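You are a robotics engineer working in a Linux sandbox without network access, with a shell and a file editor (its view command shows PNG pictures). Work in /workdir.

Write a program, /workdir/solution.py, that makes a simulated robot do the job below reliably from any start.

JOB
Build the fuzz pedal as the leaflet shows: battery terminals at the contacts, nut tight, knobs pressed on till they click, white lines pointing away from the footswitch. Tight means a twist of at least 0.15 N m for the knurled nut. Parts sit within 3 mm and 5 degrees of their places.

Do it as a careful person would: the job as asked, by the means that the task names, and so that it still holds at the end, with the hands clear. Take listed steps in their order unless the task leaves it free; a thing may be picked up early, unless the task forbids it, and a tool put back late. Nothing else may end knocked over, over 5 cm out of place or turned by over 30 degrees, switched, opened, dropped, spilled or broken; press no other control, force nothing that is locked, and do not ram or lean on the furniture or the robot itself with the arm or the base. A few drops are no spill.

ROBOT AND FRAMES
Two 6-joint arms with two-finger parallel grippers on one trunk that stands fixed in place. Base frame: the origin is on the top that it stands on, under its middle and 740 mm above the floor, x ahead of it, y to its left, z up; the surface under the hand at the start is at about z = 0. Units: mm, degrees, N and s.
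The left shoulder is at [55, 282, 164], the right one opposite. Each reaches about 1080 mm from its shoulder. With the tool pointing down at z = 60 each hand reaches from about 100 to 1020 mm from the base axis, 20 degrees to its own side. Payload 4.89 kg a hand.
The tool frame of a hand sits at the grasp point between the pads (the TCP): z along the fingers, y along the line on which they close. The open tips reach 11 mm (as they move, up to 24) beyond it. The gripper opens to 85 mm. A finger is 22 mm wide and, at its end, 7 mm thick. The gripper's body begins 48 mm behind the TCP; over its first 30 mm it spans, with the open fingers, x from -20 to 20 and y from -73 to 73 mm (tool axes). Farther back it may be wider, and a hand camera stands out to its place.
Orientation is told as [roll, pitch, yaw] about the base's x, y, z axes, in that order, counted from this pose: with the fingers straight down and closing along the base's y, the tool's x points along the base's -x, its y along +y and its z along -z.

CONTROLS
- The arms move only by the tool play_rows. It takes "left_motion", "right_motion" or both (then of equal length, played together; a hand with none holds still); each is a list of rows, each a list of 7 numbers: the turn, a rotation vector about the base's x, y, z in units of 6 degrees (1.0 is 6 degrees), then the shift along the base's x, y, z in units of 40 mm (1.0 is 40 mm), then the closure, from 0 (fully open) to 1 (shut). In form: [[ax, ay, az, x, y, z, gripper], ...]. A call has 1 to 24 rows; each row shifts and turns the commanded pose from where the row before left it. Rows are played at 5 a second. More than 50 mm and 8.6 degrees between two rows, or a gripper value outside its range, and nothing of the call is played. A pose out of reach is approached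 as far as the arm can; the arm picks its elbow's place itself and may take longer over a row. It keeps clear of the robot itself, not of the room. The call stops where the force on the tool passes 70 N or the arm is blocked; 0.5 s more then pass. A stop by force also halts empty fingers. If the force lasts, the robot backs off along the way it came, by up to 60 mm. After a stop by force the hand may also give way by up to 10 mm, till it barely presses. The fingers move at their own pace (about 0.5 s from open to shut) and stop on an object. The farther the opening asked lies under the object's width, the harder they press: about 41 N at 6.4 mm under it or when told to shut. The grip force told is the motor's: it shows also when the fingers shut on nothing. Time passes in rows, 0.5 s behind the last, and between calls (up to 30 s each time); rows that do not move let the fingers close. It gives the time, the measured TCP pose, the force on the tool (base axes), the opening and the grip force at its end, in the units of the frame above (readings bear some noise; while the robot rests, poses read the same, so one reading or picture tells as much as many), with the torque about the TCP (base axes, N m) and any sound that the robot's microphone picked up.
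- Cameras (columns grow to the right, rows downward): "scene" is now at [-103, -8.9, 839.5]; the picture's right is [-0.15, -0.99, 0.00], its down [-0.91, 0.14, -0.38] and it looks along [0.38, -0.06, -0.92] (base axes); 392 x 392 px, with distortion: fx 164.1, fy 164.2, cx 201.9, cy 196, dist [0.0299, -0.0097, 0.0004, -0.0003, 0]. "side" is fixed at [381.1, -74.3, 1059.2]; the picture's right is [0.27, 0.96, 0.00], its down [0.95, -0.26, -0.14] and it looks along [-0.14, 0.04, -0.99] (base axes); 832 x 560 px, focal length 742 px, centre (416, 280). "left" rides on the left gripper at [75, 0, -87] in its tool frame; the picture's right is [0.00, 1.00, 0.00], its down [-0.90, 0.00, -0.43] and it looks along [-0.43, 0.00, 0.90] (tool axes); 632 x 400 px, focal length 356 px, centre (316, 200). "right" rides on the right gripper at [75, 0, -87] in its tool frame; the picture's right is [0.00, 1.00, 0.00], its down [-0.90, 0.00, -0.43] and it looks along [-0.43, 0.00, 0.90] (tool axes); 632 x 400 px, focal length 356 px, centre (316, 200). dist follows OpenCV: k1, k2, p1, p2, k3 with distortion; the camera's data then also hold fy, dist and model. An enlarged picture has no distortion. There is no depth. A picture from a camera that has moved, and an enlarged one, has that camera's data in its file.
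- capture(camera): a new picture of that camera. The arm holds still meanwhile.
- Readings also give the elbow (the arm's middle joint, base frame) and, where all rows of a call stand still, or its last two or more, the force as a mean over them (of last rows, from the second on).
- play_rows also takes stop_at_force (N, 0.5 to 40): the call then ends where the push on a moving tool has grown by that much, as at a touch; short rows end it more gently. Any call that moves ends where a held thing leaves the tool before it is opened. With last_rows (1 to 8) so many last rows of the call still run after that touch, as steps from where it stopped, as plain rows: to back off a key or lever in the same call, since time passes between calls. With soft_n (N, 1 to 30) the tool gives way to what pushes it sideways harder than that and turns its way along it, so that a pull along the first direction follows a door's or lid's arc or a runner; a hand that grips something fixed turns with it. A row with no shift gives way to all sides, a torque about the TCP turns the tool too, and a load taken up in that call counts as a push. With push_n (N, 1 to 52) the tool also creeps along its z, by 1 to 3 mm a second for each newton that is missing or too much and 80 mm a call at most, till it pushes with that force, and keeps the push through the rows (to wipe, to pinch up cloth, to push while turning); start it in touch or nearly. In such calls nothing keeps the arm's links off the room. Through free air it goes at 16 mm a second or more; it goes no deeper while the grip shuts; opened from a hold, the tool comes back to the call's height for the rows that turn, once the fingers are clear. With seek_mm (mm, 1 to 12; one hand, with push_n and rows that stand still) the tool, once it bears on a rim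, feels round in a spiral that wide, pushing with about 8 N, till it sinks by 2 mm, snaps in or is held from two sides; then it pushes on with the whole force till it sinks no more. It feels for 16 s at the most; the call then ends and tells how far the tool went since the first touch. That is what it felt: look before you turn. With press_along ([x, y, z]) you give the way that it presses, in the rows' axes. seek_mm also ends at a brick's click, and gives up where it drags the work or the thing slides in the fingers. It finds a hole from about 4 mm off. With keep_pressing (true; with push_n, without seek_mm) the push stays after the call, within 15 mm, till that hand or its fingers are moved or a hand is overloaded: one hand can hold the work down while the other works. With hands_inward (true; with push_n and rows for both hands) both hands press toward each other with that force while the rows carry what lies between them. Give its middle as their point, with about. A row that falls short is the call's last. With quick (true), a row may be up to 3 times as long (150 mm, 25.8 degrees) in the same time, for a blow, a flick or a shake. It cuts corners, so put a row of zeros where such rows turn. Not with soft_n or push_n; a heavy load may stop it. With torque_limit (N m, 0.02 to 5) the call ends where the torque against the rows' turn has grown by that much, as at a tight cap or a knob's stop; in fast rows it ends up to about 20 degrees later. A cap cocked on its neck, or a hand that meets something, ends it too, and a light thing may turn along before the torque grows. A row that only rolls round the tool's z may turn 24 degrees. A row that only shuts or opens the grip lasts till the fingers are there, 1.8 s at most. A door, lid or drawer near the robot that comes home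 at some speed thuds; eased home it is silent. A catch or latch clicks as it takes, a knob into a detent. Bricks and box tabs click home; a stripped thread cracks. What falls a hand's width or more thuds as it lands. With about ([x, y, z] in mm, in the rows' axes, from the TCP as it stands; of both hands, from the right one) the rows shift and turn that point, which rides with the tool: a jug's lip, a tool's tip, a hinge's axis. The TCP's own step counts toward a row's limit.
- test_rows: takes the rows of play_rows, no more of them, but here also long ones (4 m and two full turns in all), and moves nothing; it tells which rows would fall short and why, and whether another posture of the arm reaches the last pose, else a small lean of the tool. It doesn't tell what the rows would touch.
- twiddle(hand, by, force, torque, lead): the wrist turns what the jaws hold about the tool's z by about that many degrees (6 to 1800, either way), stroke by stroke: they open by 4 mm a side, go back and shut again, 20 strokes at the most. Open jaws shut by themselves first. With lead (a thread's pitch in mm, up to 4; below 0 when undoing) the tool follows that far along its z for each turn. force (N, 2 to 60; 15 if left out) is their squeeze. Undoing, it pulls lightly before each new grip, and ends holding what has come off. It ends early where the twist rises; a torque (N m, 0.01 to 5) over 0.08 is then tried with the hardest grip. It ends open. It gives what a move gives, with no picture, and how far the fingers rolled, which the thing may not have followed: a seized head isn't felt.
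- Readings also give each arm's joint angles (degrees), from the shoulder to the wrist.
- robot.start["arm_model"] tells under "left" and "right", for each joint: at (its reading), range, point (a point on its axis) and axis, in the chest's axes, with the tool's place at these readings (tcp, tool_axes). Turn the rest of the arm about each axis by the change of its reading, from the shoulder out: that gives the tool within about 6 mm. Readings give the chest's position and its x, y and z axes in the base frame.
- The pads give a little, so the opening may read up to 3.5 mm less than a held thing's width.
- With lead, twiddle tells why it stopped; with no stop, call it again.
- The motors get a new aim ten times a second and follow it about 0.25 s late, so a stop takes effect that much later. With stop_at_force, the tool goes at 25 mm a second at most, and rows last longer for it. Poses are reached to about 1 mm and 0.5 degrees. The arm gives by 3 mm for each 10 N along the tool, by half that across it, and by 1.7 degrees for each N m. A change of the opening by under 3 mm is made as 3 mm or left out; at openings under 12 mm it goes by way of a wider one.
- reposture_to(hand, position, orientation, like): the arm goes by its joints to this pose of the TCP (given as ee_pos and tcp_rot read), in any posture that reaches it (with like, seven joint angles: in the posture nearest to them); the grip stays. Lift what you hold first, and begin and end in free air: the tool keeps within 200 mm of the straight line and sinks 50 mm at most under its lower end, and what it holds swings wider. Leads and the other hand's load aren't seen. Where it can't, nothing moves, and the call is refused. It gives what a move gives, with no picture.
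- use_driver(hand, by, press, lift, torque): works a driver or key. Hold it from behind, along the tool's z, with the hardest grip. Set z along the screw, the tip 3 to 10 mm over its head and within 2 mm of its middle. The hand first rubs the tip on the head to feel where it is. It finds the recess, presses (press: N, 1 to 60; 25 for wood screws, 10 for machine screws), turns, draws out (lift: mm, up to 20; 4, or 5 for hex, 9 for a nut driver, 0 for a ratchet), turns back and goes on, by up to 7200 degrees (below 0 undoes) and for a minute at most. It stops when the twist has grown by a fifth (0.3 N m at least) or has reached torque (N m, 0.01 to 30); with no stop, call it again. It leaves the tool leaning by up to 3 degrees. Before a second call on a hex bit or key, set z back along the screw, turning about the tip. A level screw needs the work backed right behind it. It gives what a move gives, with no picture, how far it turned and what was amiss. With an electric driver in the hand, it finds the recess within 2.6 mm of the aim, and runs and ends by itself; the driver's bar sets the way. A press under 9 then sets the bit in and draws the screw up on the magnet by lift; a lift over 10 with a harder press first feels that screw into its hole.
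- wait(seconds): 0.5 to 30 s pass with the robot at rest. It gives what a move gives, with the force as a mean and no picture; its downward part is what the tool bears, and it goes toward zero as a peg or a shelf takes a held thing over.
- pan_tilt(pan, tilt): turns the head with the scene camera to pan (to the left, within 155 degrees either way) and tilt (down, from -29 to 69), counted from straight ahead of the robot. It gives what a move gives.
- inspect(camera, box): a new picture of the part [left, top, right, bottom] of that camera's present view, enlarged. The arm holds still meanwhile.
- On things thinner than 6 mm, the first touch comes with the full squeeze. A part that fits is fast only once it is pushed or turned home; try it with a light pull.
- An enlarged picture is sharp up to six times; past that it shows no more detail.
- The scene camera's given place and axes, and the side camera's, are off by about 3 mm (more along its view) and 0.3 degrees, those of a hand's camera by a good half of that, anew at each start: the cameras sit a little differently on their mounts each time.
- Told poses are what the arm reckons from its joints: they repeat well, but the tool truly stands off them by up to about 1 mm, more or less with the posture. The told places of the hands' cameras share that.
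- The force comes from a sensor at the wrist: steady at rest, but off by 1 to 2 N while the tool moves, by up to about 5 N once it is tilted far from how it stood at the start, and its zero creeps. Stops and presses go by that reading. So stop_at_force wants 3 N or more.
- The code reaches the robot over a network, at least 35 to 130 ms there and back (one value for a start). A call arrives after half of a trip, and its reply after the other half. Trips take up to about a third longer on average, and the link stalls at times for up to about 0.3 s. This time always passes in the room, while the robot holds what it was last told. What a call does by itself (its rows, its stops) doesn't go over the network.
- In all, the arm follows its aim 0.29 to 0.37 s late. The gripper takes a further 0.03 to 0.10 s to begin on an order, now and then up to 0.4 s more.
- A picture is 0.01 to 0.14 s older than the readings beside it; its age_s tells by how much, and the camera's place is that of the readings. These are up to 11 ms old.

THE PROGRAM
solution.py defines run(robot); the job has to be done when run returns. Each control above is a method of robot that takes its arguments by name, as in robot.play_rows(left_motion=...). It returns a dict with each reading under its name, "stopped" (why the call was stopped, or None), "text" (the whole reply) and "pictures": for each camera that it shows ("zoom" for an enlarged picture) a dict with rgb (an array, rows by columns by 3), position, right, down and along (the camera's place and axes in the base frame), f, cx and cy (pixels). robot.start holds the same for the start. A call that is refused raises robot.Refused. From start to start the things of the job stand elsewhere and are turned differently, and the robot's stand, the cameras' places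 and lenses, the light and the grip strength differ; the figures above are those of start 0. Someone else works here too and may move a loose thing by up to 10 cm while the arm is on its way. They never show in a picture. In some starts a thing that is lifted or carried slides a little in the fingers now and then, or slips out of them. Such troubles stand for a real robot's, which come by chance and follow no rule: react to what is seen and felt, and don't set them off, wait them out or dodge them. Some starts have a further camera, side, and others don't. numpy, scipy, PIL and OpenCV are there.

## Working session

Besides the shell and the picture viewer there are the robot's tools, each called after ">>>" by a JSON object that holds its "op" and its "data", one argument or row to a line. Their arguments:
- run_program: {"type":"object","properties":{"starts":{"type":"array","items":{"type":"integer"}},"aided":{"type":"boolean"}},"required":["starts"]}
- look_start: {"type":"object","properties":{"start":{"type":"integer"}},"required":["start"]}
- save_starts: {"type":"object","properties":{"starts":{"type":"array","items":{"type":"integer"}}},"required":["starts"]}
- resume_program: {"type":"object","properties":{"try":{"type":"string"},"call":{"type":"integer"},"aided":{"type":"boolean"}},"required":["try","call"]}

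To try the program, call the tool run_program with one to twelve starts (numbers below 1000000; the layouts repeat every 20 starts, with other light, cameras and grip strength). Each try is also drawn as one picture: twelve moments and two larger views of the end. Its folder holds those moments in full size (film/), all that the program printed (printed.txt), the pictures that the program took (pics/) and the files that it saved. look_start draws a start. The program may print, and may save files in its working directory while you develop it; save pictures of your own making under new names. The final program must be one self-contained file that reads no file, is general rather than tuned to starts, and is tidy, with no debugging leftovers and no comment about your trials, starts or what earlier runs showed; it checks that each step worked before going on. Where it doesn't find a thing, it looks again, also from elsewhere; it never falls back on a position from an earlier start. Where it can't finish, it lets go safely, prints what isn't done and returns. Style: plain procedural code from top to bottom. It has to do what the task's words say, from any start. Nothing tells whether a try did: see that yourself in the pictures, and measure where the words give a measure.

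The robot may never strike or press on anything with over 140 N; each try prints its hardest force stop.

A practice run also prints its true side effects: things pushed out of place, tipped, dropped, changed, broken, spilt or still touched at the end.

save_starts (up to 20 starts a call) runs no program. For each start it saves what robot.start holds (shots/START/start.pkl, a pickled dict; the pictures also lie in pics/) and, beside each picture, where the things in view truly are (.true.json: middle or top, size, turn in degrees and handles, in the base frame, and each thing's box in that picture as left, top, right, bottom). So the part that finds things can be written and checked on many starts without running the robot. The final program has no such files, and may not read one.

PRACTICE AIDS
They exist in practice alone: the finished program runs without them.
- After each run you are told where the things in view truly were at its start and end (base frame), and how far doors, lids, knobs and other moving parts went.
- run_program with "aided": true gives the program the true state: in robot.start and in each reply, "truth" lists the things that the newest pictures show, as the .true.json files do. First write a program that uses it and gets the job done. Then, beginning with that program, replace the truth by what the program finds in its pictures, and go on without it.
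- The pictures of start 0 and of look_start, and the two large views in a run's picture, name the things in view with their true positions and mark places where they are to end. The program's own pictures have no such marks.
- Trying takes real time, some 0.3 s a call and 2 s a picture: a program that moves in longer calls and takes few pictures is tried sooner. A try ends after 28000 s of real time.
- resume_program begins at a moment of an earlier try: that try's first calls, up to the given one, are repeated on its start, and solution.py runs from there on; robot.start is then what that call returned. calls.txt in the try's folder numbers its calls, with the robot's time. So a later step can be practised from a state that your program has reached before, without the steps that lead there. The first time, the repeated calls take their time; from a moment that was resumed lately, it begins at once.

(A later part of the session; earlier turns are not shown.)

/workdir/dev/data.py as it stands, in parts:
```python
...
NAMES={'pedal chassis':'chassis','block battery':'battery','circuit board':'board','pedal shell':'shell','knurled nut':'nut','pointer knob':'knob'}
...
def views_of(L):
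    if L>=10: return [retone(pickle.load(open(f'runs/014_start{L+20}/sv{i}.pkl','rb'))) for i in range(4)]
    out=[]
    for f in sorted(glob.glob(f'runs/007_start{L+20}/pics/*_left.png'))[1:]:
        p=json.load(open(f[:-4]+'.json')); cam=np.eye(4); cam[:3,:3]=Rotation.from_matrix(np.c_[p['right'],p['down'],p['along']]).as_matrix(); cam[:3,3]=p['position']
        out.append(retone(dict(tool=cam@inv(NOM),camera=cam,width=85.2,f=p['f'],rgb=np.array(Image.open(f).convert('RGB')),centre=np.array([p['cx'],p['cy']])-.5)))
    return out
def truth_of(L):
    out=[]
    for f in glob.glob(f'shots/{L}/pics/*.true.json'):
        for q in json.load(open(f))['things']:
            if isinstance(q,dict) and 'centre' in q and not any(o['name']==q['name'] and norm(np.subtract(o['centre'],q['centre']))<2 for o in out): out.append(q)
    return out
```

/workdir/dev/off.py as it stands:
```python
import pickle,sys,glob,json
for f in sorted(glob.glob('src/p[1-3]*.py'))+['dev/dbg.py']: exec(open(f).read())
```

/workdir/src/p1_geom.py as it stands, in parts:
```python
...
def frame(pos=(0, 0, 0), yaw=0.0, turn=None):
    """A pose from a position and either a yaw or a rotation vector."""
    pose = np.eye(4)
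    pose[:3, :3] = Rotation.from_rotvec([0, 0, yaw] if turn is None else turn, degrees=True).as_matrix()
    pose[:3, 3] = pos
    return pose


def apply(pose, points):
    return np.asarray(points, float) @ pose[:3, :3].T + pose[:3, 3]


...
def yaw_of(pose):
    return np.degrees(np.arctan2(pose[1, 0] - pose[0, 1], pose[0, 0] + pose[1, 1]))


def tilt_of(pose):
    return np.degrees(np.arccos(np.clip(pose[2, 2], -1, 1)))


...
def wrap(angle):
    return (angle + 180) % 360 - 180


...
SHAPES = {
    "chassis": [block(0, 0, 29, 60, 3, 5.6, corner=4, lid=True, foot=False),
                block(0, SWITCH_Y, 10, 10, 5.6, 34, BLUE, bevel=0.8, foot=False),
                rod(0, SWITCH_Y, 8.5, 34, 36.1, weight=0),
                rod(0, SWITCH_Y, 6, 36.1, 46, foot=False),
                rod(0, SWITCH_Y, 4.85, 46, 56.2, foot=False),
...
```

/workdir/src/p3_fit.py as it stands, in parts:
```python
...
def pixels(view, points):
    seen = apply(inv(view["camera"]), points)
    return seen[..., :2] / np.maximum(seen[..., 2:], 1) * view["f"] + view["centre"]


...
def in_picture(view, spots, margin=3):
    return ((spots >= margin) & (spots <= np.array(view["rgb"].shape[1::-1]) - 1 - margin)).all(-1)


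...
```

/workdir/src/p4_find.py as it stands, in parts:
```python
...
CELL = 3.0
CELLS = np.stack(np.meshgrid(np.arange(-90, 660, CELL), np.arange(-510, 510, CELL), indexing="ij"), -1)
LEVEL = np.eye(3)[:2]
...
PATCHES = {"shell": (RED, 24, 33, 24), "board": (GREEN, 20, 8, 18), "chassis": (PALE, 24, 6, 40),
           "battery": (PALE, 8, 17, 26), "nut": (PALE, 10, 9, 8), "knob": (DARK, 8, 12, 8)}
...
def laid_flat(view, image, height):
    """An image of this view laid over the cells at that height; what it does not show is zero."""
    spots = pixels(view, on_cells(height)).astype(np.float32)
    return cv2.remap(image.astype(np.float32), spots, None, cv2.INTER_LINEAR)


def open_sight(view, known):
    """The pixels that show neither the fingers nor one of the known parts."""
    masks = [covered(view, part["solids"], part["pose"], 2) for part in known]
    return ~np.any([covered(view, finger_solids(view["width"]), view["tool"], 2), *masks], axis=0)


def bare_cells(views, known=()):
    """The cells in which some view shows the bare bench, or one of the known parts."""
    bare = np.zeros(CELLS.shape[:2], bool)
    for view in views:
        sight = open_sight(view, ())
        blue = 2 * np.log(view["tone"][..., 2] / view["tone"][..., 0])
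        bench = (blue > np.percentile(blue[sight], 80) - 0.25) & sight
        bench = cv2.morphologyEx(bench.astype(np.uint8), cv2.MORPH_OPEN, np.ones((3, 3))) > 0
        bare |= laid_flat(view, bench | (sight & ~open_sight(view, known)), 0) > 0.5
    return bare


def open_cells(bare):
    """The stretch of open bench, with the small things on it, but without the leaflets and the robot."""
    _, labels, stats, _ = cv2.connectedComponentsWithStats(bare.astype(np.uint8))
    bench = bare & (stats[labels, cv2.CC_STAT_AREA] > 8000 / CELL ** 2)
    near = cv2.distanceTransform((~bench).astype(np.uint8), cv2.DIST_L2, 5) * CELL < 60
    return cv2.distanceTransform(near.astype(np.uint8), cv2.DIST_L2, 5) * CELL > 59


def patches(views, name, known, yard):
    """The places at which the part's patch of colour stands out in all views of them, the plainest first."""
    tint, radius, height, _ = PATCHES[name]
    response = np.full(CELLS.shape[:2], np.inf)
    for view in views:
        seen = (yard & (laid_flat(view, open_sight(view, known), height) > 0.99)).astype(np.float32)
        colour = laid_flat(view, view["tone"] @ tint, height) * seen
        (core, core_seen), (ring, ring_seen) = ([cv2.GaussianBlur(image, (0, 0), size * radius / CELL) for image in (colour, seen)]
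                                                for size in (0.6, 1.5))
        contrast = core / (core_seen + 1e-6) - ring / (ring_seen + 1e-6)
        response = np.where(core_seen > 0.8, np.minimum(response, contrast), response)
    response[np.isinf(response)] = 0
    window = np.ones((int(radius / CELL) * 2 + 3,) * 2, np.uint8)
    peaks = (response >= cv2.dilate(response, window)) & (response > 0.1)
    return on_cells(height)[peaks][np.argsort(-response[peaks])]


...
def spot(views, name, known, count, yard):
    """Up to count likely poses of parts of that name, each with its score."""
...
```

View /workdir/pics/b.png

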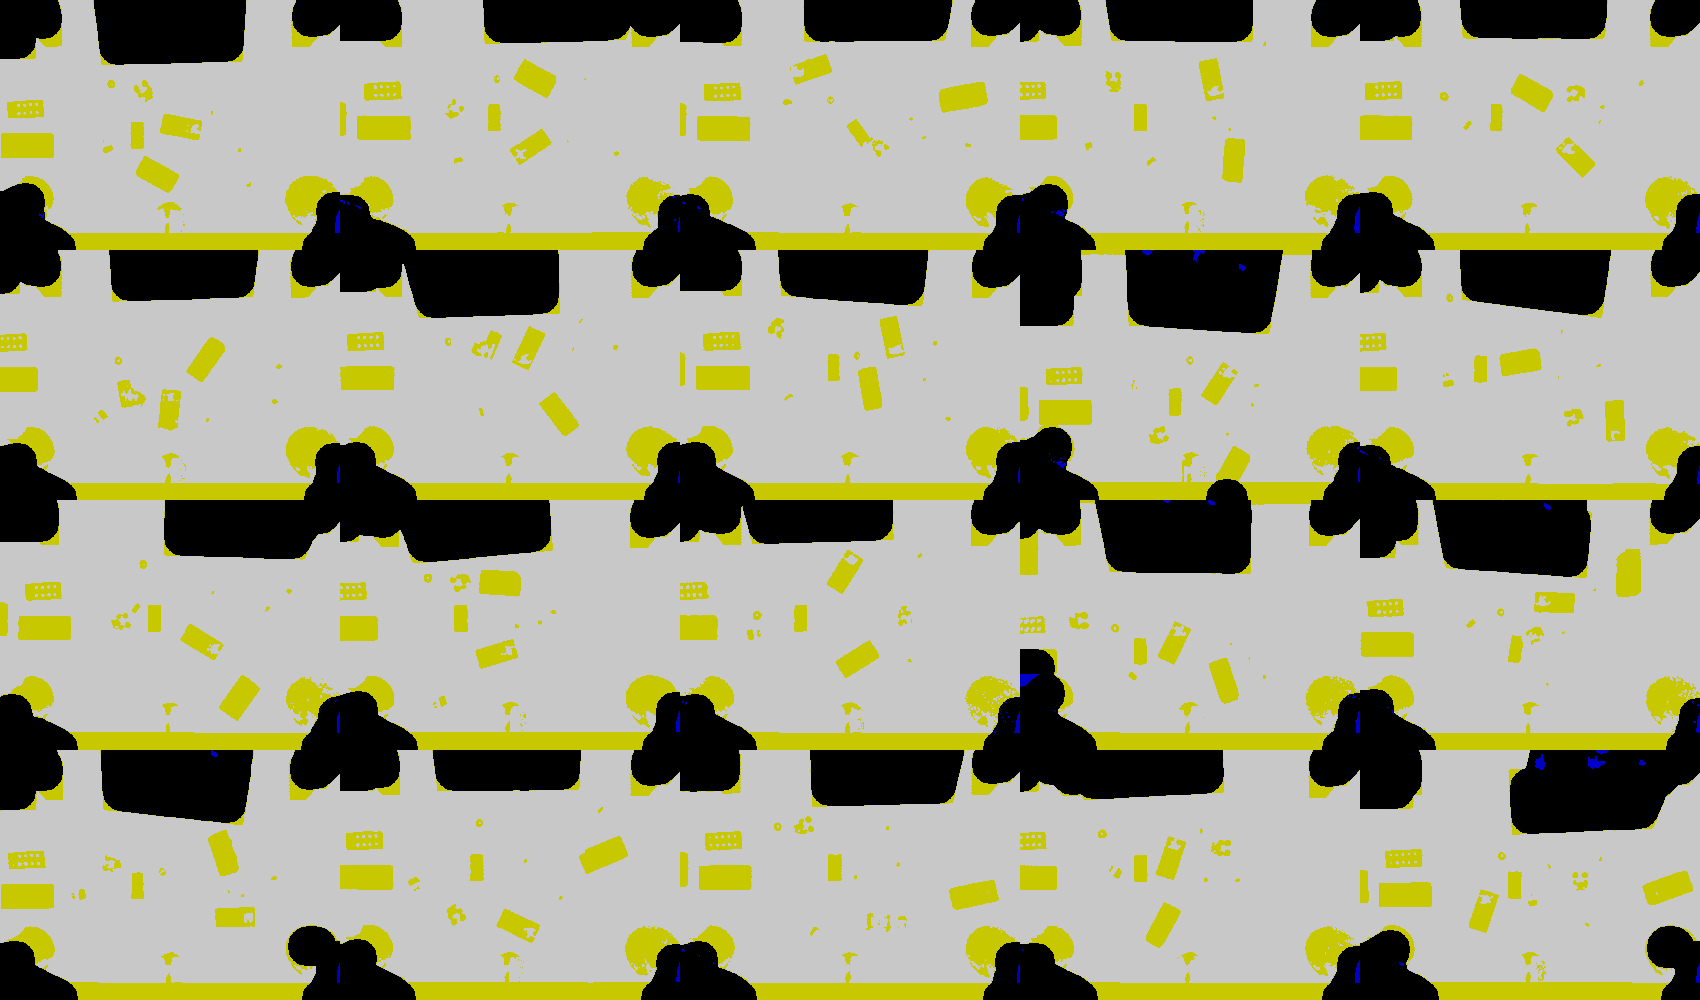

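```bash
cd /workdir && python3 - <<'E'
s=open('src/p4_find.py').read()
a=s.index('def bare_cells'); b=s.index('def patches')
s=s[:a]+'''def bare_cells(views, known=()):
    """The cells in which some view shows the bare bench, or one of the known parts."""
    bare = np.zeros(CELLS.shape[:2], bool)
    for view in views:
        sight = open_sight(view, ())
        blue, light = 2 * np.log(view["tone"][..., 2] / view["tone"][..., 0]), 2 * np.log(view["tone"].mean(2))
        bench = sight & (blue > np.percentile(blue[sight], 80) - 0.25)
        bench &= np.abs(light - np.median(light[bench]) + 0.25) < 0.75
        bench = cv2.morphologyEx(bench.astype(np.uint8), cv2.MORPH_OPEN, np.ones((3, 3))) > 0
        bare |= laid_flat(view, bench | (sight & ~open_sight(view, known)), 0) > 0.5
    return bare


def open_cells(bare):
    """The stretch of open bench with the small things on it, between the robot's feet and the leaflets."""
    _, labels, stats, _ = cv2.connectedComponentsWithStats(bare.astype(np.uint8))
    bench = bare & (stats[labels, cv2.CC_STAT_AREA] > 8000 / CELL ** 2)
    near = cv2.distanceTransform((~bench).astype(np.uint8), cv2.DIST_L2, 5) * CELL < 60
    inside = cv2.distanceTransform(near.astype(np.uint8), cv2.DIST_L2, 5) * CELL > 59
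    feet = np.any([norm(CELLS - (x, y), axis=2) < radius for x, y, radius in ((60, 420, 85), (60, -420, 85), (0, 0, 60))], axis=0)
    return (inside | (CELLS[..., 0] < 330)) & ~feet


'''+s[b:]
s=s.replace("np.arange(-90, 660, CELL)","np.arange(-60, 660, CELL)")
open('src/p4_find.py','w').write(s)
E
cat > /tmp/a.py <<'E'
exec(open('dev/data.py').read())
for L in map(int,sys.argv[1:]):
    V=views_of(L); T=[q for q in truth_of(L) if q['name'] in NAMES]; known=[]
    yard=open_cells(bare_cells(V))
    for name in PATCHES:
        t0=time.time(); n=3 if name=='knob' else 1
        F=spot(V,name,known,n,yard); s=''
        for sc,p in F:
            d=[(norm(np.array(q['centre'][:2])-apply(p,(0,0,14 if name=='board' else 0))[:2]),wrap(yaw_of(p)-q['yaw'])) for q in T if NAMES[q['name']]==name]; d=min(d)
            s+=' [%.2f %.0f %.0f%s]'%(sc,*d,' t%.0f'%tilt_of(p) if tilt_of(p)>2 else '') if d[0]<12 else ' %.2f'%sc
        for sc,p in sorted(F,key=lambda f:-f[0])[:n]: known.append(dict(solids=SHAPES[name],pose=p))
        print(name[:4],L,s.replace('0.','.'))
E
(python3 /tmp/a.py $(seq 0 9) > /tmp/o1 & python3 /tmp/a.py $(seq 10 19) > /tmp/o2; wait); cat /tmp/o1 /tmp/o2 | sort -s -k1,1
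```

```text
batt 0  [.49 4 -23] .39 .33 .33 .40
batt 1  [.48 8 23] .29 .30 .53 .30
batt 2  [.54 3 8] .25 .30 .58 .52
batt 3  [.49 8 -21] .39 .41 .46 .32
batt 4  [.58 7 -23] .45 .38 .34 .46
batt 5  [.45 11 22] .36 .40 .46 .24
batt 6  [.49 2 -3] .47 .49 .24 .35
batt 7  .49 .31 .40 .31 .39
batt 8  [.54 9 29] .36 .34 .31 .30
batt 9  [.64 2 -2] .34 .47 .40 .38
batt 10  [.67 1 1] .50 .59 .39 .58
batt 11  [.65 1 1] .41 .46 .43 .38
batt 12  [.51 2 -0] .48 .39 .33 .31
batt 13  [.52 9 -24] .50 .39 .44 .44
batt 14  [.61 8 -25] .37 .47 .32 .31
batt 15  [.53 5 -22] .34 .33 .58 .29
batt 16  [.78 3 1] .46 .29 .37 .32
batt 17  [.67 2 2] .47 .59 .57 .25
batt 18  [.50 7 -27] .37 .45 .36 .31
batt 19  [.82 2 -0] .31 .33 .55 .53
boar 0  [.61 2 1]
boar 1  [.60 0 -0 t4]
boar 2  [.48 3 0 t7]
boar 3  [.58 4 -0] .14
boar 4  [.64 3 1 t4] .17
boar 5  [.53 3 0 t11]
boar 6  [.61 9 2 t3]
boar 7  [.62 2 -0] .33
boar 8  [.56 2 1] .15 .19 .14
boar 9  [.49 2 0 t2] .23
boar 10  [.55 1 -0] .31 .09 .23
boar 11  [.65 2 0] .12 .09
boar 12  [.47 5 -1 t3] .25
boar 13  [.55 1 0] .14 .25 .17 .09
boar 14  [.57 1 -1 t13] [.56 2 -4 t16] .12 .09
boar 15  [.65 1 1 t4]
boar 16  [.52 3 1 t5] .12
boar 17  [.61 2 0]
boar 18  [.56 0 0]
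boar 19  [.57 1 -0 t4] .17 .10
chas 0  [.79 3 -0] .12 .13 .21 .20
chas 1  .11 [.77 2 0] .13 .14 .11
chas 2  [.78 2 -1] .09 .13 .25 .12
chas 3  .11 .20 .12 .15 .13
chas 4  .14 .13 .12 .17 .13
chas 5  [.80 3 -0] .15 .14 .29 .20
chas 6  .09 .17 .13 .14 .11
chas 7  .13 .11 .15 .23 .12
chas 8  .28 .11 .10 .13 [.84 2 -0]
chas 9  [.84 2 -1] .09 .18 .13 .29
chas 10  .14 .10 .14 .13 [.75 1 -1 t2]
chas 11  .25 .15 [.84 0 0] .10 .11
chas 12  .16 .11 .11 .11 .29
chas 13  .17 .31 [.81 2 -0] .11 .11
chas 14  .08 .13 .19 .26 .15
chas 15  .18 .14 .22 .19 .22
chas 16  [.84 2 -0] .17 .20 .12 .15
chas 17  [.77 1 1] .12 .11 .17 .10
chas 18  [.83 1 -0] .08 .14 .11 .32
chas 19  .13 .05 [.79 1 -0] .10 .17
knob 0  [.82 1 8] .42 .42 .23 .50 [.72 2 14] .31
knob 1  .38 .19 [.83 3 2] .15 .45 .51 .35
knob 2  .42 .39 [.70 2 19] .14 .44 .26 .54
knob 3  [.82 4 8] .33 .41 .39 .47 .36 .40
knob 4  [.83 1 3] .31 .56 .39 .39 [.84 2 7] [.83 2 -1]
knob 5  [.80 3 -7] .32 .26 [.76 1 -14] .38 .38 .30
knob 6  [.72 2 12] .35 .38 .38 [.74 2 -14] .53 .34
knob 7  .31 .24 .59 .40 [.69 3 -13] .31 .38
knob 8  [.79 2 8] [.83 2 -8] .55 .42 [.75 2 7] .43 .36
knob 9  .35 .44 .35 .54 .32 .19 .32
knob 10  [.66 2 23] .67 .59 .39 .63 .22 .45
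knob 11  .59 .30 .44 .42 .35 .13 .33
knob 12  .54 .45 .31 .62 [.73 2 -20] .38 .30
knob 13  .43 .25 .54 .30 .31 [.83 1 -2] .20
knob 14  .35 .39 .42 [.79 1 -0] .54 .34 .40
knob 15  .50 .26 .34 .38 .36 [.88 1 -5] .26
knob 16  [.74 1 -19] .53 .34 .38 .36 [.83 1 6] .36
knob 17  .68 .54 .45 [.86 1 -5] .40 .30 .42
knob 18  .33 .41 .38 .58 .18 .31 .31
knob 19  .56 .55 .33 .40 .24 .45 [.84 1 -4]
nut 0  .39 .34 .40 .40 .34
nut 1  .36 .37 .35 .27 .39
nut 2  .31 .37 .15 .33 .37
nut 3  .35 .33 [.93 2 -92] .35 .20
nut 4  .29 .40 .18 .35 .21
nut 5  .40 .35 .32 .18 .34
nut 6  .24 .38 .32 .20 .37
nut 7  .33 .19 .32 .23 .37
nut 8  .40 .40 .31 .12 .34
nut 9  .37 .21 .30 .30 .42
nut 10  .28 .33 .30 .37 .17
nut 11  .35 .35 .34 .18 .19
nut 12  .37 .36 .31 .17 .28
nut 13  .27 .35 .38 .34 .38
nut 14  .37 .39 .32 .21 .20
nut 15  .37 .39 .30 .16 .31
nut 16  .31 .33 .19 .40 .20
nut 17  .32 .15 .31 .34 .37
nut 18  .36 .35 .32 .20 .38
nut 19  .39 .30 .30 .34 .19
shel 0  [.74 2 0] .30 .20 .09 .15
shel 1  [.30 7 171] .29 .08 .04 .16
shel 2  [.84 1 -0] .34 .10 .20 .18
shel 3  .22 .22 .10 .11 .13
shel 4  .25 [.10 11 -9] .21 .11 .12
shel 5  [.86 2 -0] .30 .11 .13 .09
shel 6  [.67 2 0] [.67 2 0] .25 .15 .12
shel 7  [.45 5 0] .17 .18 .10 .13
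shel 8  .28 .28 .09 .11 .13
shel 9  .18 .28 .12 .16 .26
shel 10  [.59 2 -0] [.28 5 -9] .18 .12 .24
shel 11  .24 .27 .18 .12 .18
shel 12  [.68 1 0] .23 .07 .11 .19
shel 13  [.25 7 179] .24 .10 .09 .28
shel 14  .25 .24 .18 .16 .14
shel 15  [.91 1 0] [.38 9 -179] .27 .12 .11
shel 16  .17 .45 .23 .09 .11
shel 17  .26 .30 .15 .19 .19
shel 18  [.77 1 -0] [.58 2 -4] .10 .13 .23
shel 19  .32 .38 .11 .20 .07
```

```bash
cd /workdir && cat > /tmp/c.py <<'E'
exec(open('dev/data.py').read())
def feats(view):
    sight=open_sight(view,()); logs=2*np.log(view['tone'])
    blue=logs[...,2]-logs[...,0]
    bench=sight&(blue>np.percentile(blue[sight],80)-.25)
    d=logs-np.median(logs[bench],axis=0)
    return np.dstack([d[...,2]-d[...,0],d[...,1]-(d[...,0]+d[...,2])/2,d.mean(2)]),sight,bench
P={'shell':('pedal shell',[(20,-20,33),(-20,-50,33),(20,15,33)]),'board':('circuit board',[(0,5,1.6),(-15,-18,1.6),(0,27,1.6)]),'plate':('pedal chassis',[(22,20,5.6),(-22,20,5.6),(0,56,5.6)]),
 'navy':('block battery',[(8,-19,17),(-8,-19,17)]),'cream':('block battery',[(5,16,17),(-5,16,17)]),'nut':('knurled nut',[(9,0,9),(-9,0,9),(0,9,9),(0,-9,9)]),'knob':('pointer knob',[(0,-4,14)]),'rest':('board rest',[(0,0,10),(20,10,12),(-20,-10,12)])}
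S={k:[] for k in list(P)+['bench']}
for L in range(10,20):
    for v in views_of(L):
        F,sight,bench=feats(v); S['bench']+=list(F[bench][::500])
        for k,(n,pts) in P.items():
            for q in truth_of(L):
                if q['name']==n and q['tilt']<3:
                    for u in pixels(v,apply(frame((*q['centre'][:2],0),q['yaw']),pts)):
                        if in_picture(v,u) and sight[int(u[1]),int(u[0])]: S[k].append(F[int(u[1]+.5),int(u[0]+.5)])
for k in S: print(k,len(S[k]),*np.percentile(S[k],[1,10,50,90,99],axis=0).T)
E
python3 /tmp/c.py
```

```text
shell 60 [-2.88 -2.75 -2.55 -1.66 -1.42] [-0.27 -0.23 -0.01  0.08  0.12] [-0.62 -0.49 -0.34  0.06  0.38]
board 70 [-0.45 -0.21 -0.09  0.03  0.1 ] [0.23 0.43 0.76 0.94 1.02] [-1.27 -1.09 -0.79 -0.42 -0.  ]
plate 74 [-0.8  -0.59 -0.45 -0.33 -0.18] [-0.05 -0.03 -0.01  0.    0.08] [-0.61  0.16  0.46  0.88  1.1 ]
navy 40 [0.1  0.12 0.29 0.5  0.55] [-0.14 -0.13 -0.12 -0.1  -0.09] [-0.76 -0.67 -0.46 -0.26  0.16]
cream 42 [-0.56 -0.56 -0.5  -0.4  -0.37] [-0.02 -0.01  0.01  0.01  0.02] [0.33 0.43 0.69 0.85 1.  ]
nut 98 [-0.71 -0.68 -0.59 -0.5  -0.36] [-0.02 -0.01  0.01  0.03  0.04] [-0.42  0.18  0.31  0.53  0.65]
knob 78 [-0.69 -0.61 -0.48 -0.36 -0.13] [-0.1  -0.06 -0.02  0.02  0.06] [-1.97 -1.79 -1.5  -0.9  -0.2 ]
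rest 65 [-1.27 -1.1  -0.77 -0.01  0.02] [-0.18 -0.12 -0.07 -0.02 -0.  ] [-2.   -1.6  -0.75 -0.08  0.12]
bench 12420 [-0.19 -0.05 -0.01  0.03  0.17] [-0.09 -0.01 -0.    0.01  0.08] [-1.19 -0.36 -0.    0.23  0.4 ]
```

```bash
cd /workdir && cat dev/t4.py; echo ------; tail -32 runs/021_start0/solution.py; cat runs/021_start0/printed.txt | cut -c1-220 | head -40; echo -----; tail -22 runs/016_start0/solution.py;  cat runs/016_start0/printed.txt | cut -c1-200 | head -30
```

```text
def run(robot):
    init(robot)
    r=call('play_rows',left_motion=[[0]*6+[1]]*6,right_motion=[[0]*6+[1]]*6); print('GRIP',r['left_gripper_force'],r['right_gripper_force'],r['left_width'])
    call('play_rows',left_motion=[[0]*7]*4,right_motion=[[0]*7]*4)
    state['aim']={h:measured(h) for h in SIDE}
    for h in SIDE:
        a=state['aim'][h]; move(h,raised(a,max(0,345-a[2,3])))
    park('right')
    for i,(x,y,p) in enumerate([(330,150,0),(240,150,25),(240,-190,25),(330,-190,0)]):
        travel('left',tool_pose((x,y,340),0,p))
        if i==0: print('CAL',calibrate('left'),state['lens']['left'][:3,3])
        v=look('left'); v['rgb']=v['rgb'].astype(np.uint8); del v['tone']; pickle.dump(v,open('sv%d.pkl'%i,'wb'))
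------
    tool=frame(state['drift'])@measured(h)
    p,v=see(h,name,tool@held,lee=(2,2,1,2,2,3),reach=3,tag=tag)
    new=inv(v['tool'])@p; print(' held',ps(DOWN@held),'->',ps(DOWN@new)); return new
def sink(h,depth,force,step=1.0):
    r=move(h,raised(state['aim'][h],-depth),step=step,stop_at_force=force,touching=True); show(h,'sink'); return r

def txt(): 
    t=state['reading']['text']; t=' | '.join(l for l in t.split('\n') if not l.startswith(('left_','right_','chest','head','clock','left joints','right joints','stopped')))
    if t: print('   >>',t)
def sh(h,tag=''):
    r=state['reading']; print(tag,r[h+'_ee_pos'],r[h+'_tcp_rot'][2],r[h+'_contact_force'],r[h+'_ft_torque'][2],r[h+'_width'],r[h+'_gripper_force'],'STOP' if r.get('stopped') else '',end=' ')
def tr(h):
    t=call('capture',camera=h)['truth']; t={q['name']:q['yaw'] for q in t}; print('rel',wrap(t['knurled nut']-t['pedal chassis']),t['pedal chassis'])
def roll(h,by,step,still=0,after=0,**kw):
    g=1-state['width'][h]/OPEN; n=int(abs(by)/step+.999)
    return call('play_rows',**{h+'_motion':[[0]*6+[g]]*still+[[0,0,by/n/6,0,0,0,g]]*n+[[0]*6+[g]]*after},**kw)
def setup(robot):
    init(robot); h='left'
    state['lens'][h]=frame((73.8,.42,-87.62))@frame(turn=turn_of(NOM))@frame(turn=(0,0,.09))
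    SHAPES['ped']=shifted(SHAPES['shell'],np.array([0,0,5.6]))+SHAPES['chassis'][4:6]+shifted(SHAPES['board'][6:12],np.array([0,21,24.6]))
def run(robot):
    setup(robot); h='left'; state['width'][h]=14.5
    P=frame((279.3,-36,-0.4),-11.2)
    move(h,raised(state['aim'][h],25)); set_width(h,40); move(h,tool_pose(apply(P,(0,-38,100)),79))
    N,v=see(h,'nut',P@frame((0,-38,38.6)),lee=(3,3,.2,.1,.1,1))
    set_width(h,18); top=tool_pose(N[:3,3]+[0,0,9.2+24.2+1],79)
    move(h,raised(top,2)); move(h,top); g=1-18/OPEN
    for push in (20,30,40,48,48,48,48,48,48,48):
        e=(N[:3,3]-measured(h)[:3,3])*[1,1,0]
        r=call('play_rows',left_motion=[[0,0,0,*(e/3/40),g]]*3+[[0]*6+[g]]+[[0,0,-4/6,0,0,0,g]]*4+[[0]*6+[g]]*2,push_n=push); sh(h,'%d'%push); print(r['left_tcp_rot'][:2],r['left_ft_torque'][:2],end=' '); tr(h)
    f=r['left_contact_force'][2]; call('play_rows',left_motion=[[0,0,0,0,0,(3+0.4*max(f,0))/40/3,1-state['width'][h]/OPEN]]*3); state['aim'][h]=measured(h); sh(h); print()
    snap('top',look(h,corners('nut',N,20)),[])
 see nut  (271.40 -73.33 38.25 | -11.2 t0.0) 0.91
20 [271.2, -75.3, 71.2] 63.1 [-3.7, -1.9, 21.0] 0.13 18.9 1.1  [0.1, 0.2] [0.13, 0.26] rel -37.0 -11.0
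30 [270.3, -74.0, 71.4] 47.3 [-6.7, -4.4, 28.4] 0.17 18.5 2.1  [-0.2, 0.3] [0.13, 0.29] rel -43.0 -11.0
40 [270.0, -74.2, 71.4] 31.2 [-14.2, -4.1, 39.5] 0.26 18.9 2.7  [-0.2, 0.3] [0.22, 0.43] rel -47.0 -11.0
48 [271.4, -73.1, 71.6] 15.5 [-15.6, -2.3, 47.1] 0.39 14.8 2.5  [-0.3, 0.3] [0.28, 0.37] rel -49.0 -11.0
48 [272.2, -72.1, 71.5] -0.6 [-14.1, 1.5, 47.9] 0.33 14.4 2.4  [-0.3, 0.2] [0.15, 0.31] rel -51.0 -11.0
48 [272.8, -72.2, 71.4] -16.4 [-9.2, 3.6, 48.3] 0.28 15.6 2.9  [-0.3, 0.0] [0.23, 0.27] rel -51.0 -11.0
48 [272.2, -73.6, 71.6] -32.3 [-5.8, 6.2, 47.1] 0.42 15.6 3.4  [0.3, -0.5] [0.4, 0.1] rel -52.0 -11.0
48 [272.0, -73.7, 71.6] -48.3 [-5.3, 6.1, 47.2] 0.39 15.6 3.0  [0.1, -0.5] [0.33, 0.11] rel -52.0 -11.0
48 [272.4, -74.1, 71.5] -56.0 [-0.5, -1.1, 1.9] -0.01 17.6 0.0 STOP [-0.3, -0.3] [0.13, -0.02] rel -52.0 -11.0
48 [272.4, -75.0, 71.2] -71.1 [-2.5, 4.7, 47.6] 0.35 17.6 5.2  [0.3, -0.5] [0.38, 0.24] rel -52.0 -11.0
 [271.1, -72.9, 72.6] -71.9 [0.3, -0.7, -0.1] 0.02 18.9 0.1  
-----
    def tr():
        t=call('capture',camera=h)['truth']; print([(q['centre'][2],q['yaw']) for q in t if q['name'] in('pedal chassis','knurled nut')])
    state['width'][h]=16
    def roll(by,step,still=0,after=0,**kw):
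        g=1-state['width'][h]/OPEN; n=int(abs(by)/step+.999)
        r=call('play_rows',left_motion=[[0]*6+[g]]*still+[[0,0,by/n/6,0,0,0,g]]*n+[[0]*6+[g]]*after,**kw); state['aim'][h]=measured(h)
        if kw: show(h,'roll %d'%by); tr(); txt()
        return r
    def lift():
        f=reading(h,'contact_force')[2]; call('play_rows',left_motion=[[0,0,0,0,0,(4+0.4*max(f,0))/40,1-state['width'][h]/OPEN]]); state['aim'][h]=measured(h)
    xy=measured(h)[:2,3]
    set_width(h,33); state['aim'][h]=measured(h); move(h,tool_pose((*xy,53+3+24.2),-101)); set_width(h,14.5)
    for i in range(10):
        roll((99-yaw_of(measured(h)@DOWN))%360,23); move(h,tool_pose((*xy,measured(h)[2,3]),99))
        r=roll(-280,14,4,push_n=25,torque_limit=0.1)
        if i==0: snap('top',look(h,corners('nut',frame((*xy,44)),20)),[])
        if r['stopped']: break
        lift()
    for push in (20,30,40,50):
        lift(); roll((60-yaw_of(measured(h)@DOWN))%360-(360 if push>20 else 0)*0,23) if push==20 else None
        for k in range(3): roll(-10,2,5,4,push_n=push)
    lift()
roll -280 [270.3, -71.7, 76.8] 179.0 [-3.7, 6.0, 25.2] 0.05 11.6 False [(29.0, -11.0), (48.0, 40.0)]
roll -280 [270.7, -72.6, 76.0] 179.0 [-4.5, 2.6, 25.6] 0.05 14.8 False [(29.0, -11.0), (47.0, 120.0)]
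roll -280 [269.4, -73.0, 75.4] 179.1 [-5.2, 0.4, 24.6] 0.05 14.8 False [(29.0, -11.0), (47.0, -159.0)]
roll -280 [270.7, -73.1, 74.5] 179.3 [-5.7, 3.3, 25.3] 0.06 15.2 False [(29.0, -11.0), (46.0, -79.0)]
roll -280 [270.2, -73.2, 73.8] 179.1 [-4.6, 3.1, 24.9] 0.03 10.8 False [(29.0, -11.0), (45.0, 2.0)]
roll -280 [270.0, -73.4, 73.2] 178.9 [-5.0, -0.9, 24.3] 0.05 14.8 False [(29.0, -11.0), (44.0, 82.0)]
roll -280 [269.6, -73.3, 72.2] 179.2 [-6.0, 0.9, 26.9] 0.05 14.4 False [(29.0, -11.0), (44.0, 162.0)]
roll -280 [271.3, -73.3, 71.8] -99.7 [0.2, 1.2, 1.7] 0.01 14.4 True [(29.0, -11.0), (43.0, -46.0)]
roll -10 [271.4, -75.6, 71.6] 50.2 [-4.6, -0.8, 21.5] 0.14 14.8 False [(29.0, -11.0), (43.0, -48.0)]
roll -10 [270.7, -75.9, 71.8] 40.1 [-5.1, -4.4, 18.3] 0.15 14.4 False [(29.0, -11.0), (43.0, -49.0)]
roll -10 [270.3, -76.0, 71.8] 30.2 [-7.5, -4.5, 18.7] 0.2 14.8 False [(29.0, -11.0), (43.0, -50.0)]
roll -10 [270.7, -75.2, 71.7] 20.4 [-5.6, -0.3, 28.4] 0.24 14.8 False [(29.0, -11.0), (43.0, -52.0)]
roll -10 [270.0, -75.6, 71.7] 10.5 [-8.8, 0.2, 29.6] 0.29 14.8 False [(29.0, -11.0), (43.0, -53.0)]
roll -10 [269.5, -75.1, 71.6] 0.3 [-11.3, 1.1, 30.1] 0.27 14.8 False [(29.0, -11.0), (43.0, -54.0)]
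roll -10 [270.7, -74.2, 71.7] -9.5 [-7.3, 4.2, 39.4] 0.32 11.6 False [(29.0, -11.0), (43.0, -55.0)]
roll -10 [270.8, -74.2, 71.7] -19.6 [-9.2, 5.8, 39.7] 0.27 11.6 False [(29.0, -11.0), (43.0, -56.0)]
roll -10 [271.1, -74.1, 71.7] -29.6 [-7.0, 5.5, 39.8] 0.29 11.6 False [(29.0, -11.0), (43.0, -57.0)]
roll -10 [271.8, -74.3, 71.5] -39.2 [-8.5, 7.4, 49.9] 0.4 14.8 False [(29.0, -11.0), (43.0, -61.0)]
roll -10 [272.1, -75.1, 71.5] -49.2 [-5.8, 6.7, 48.8] 0.42 14.8 False [(29.0, -12.0), (43.0, -62.0)]
roll -10 [273.0, -76.0, 71.3] -59.4 [-3.9, 3.4, 50.2] 0.35 14.8 False [(29.0, -12.0), (43.0, -62.0)]
```

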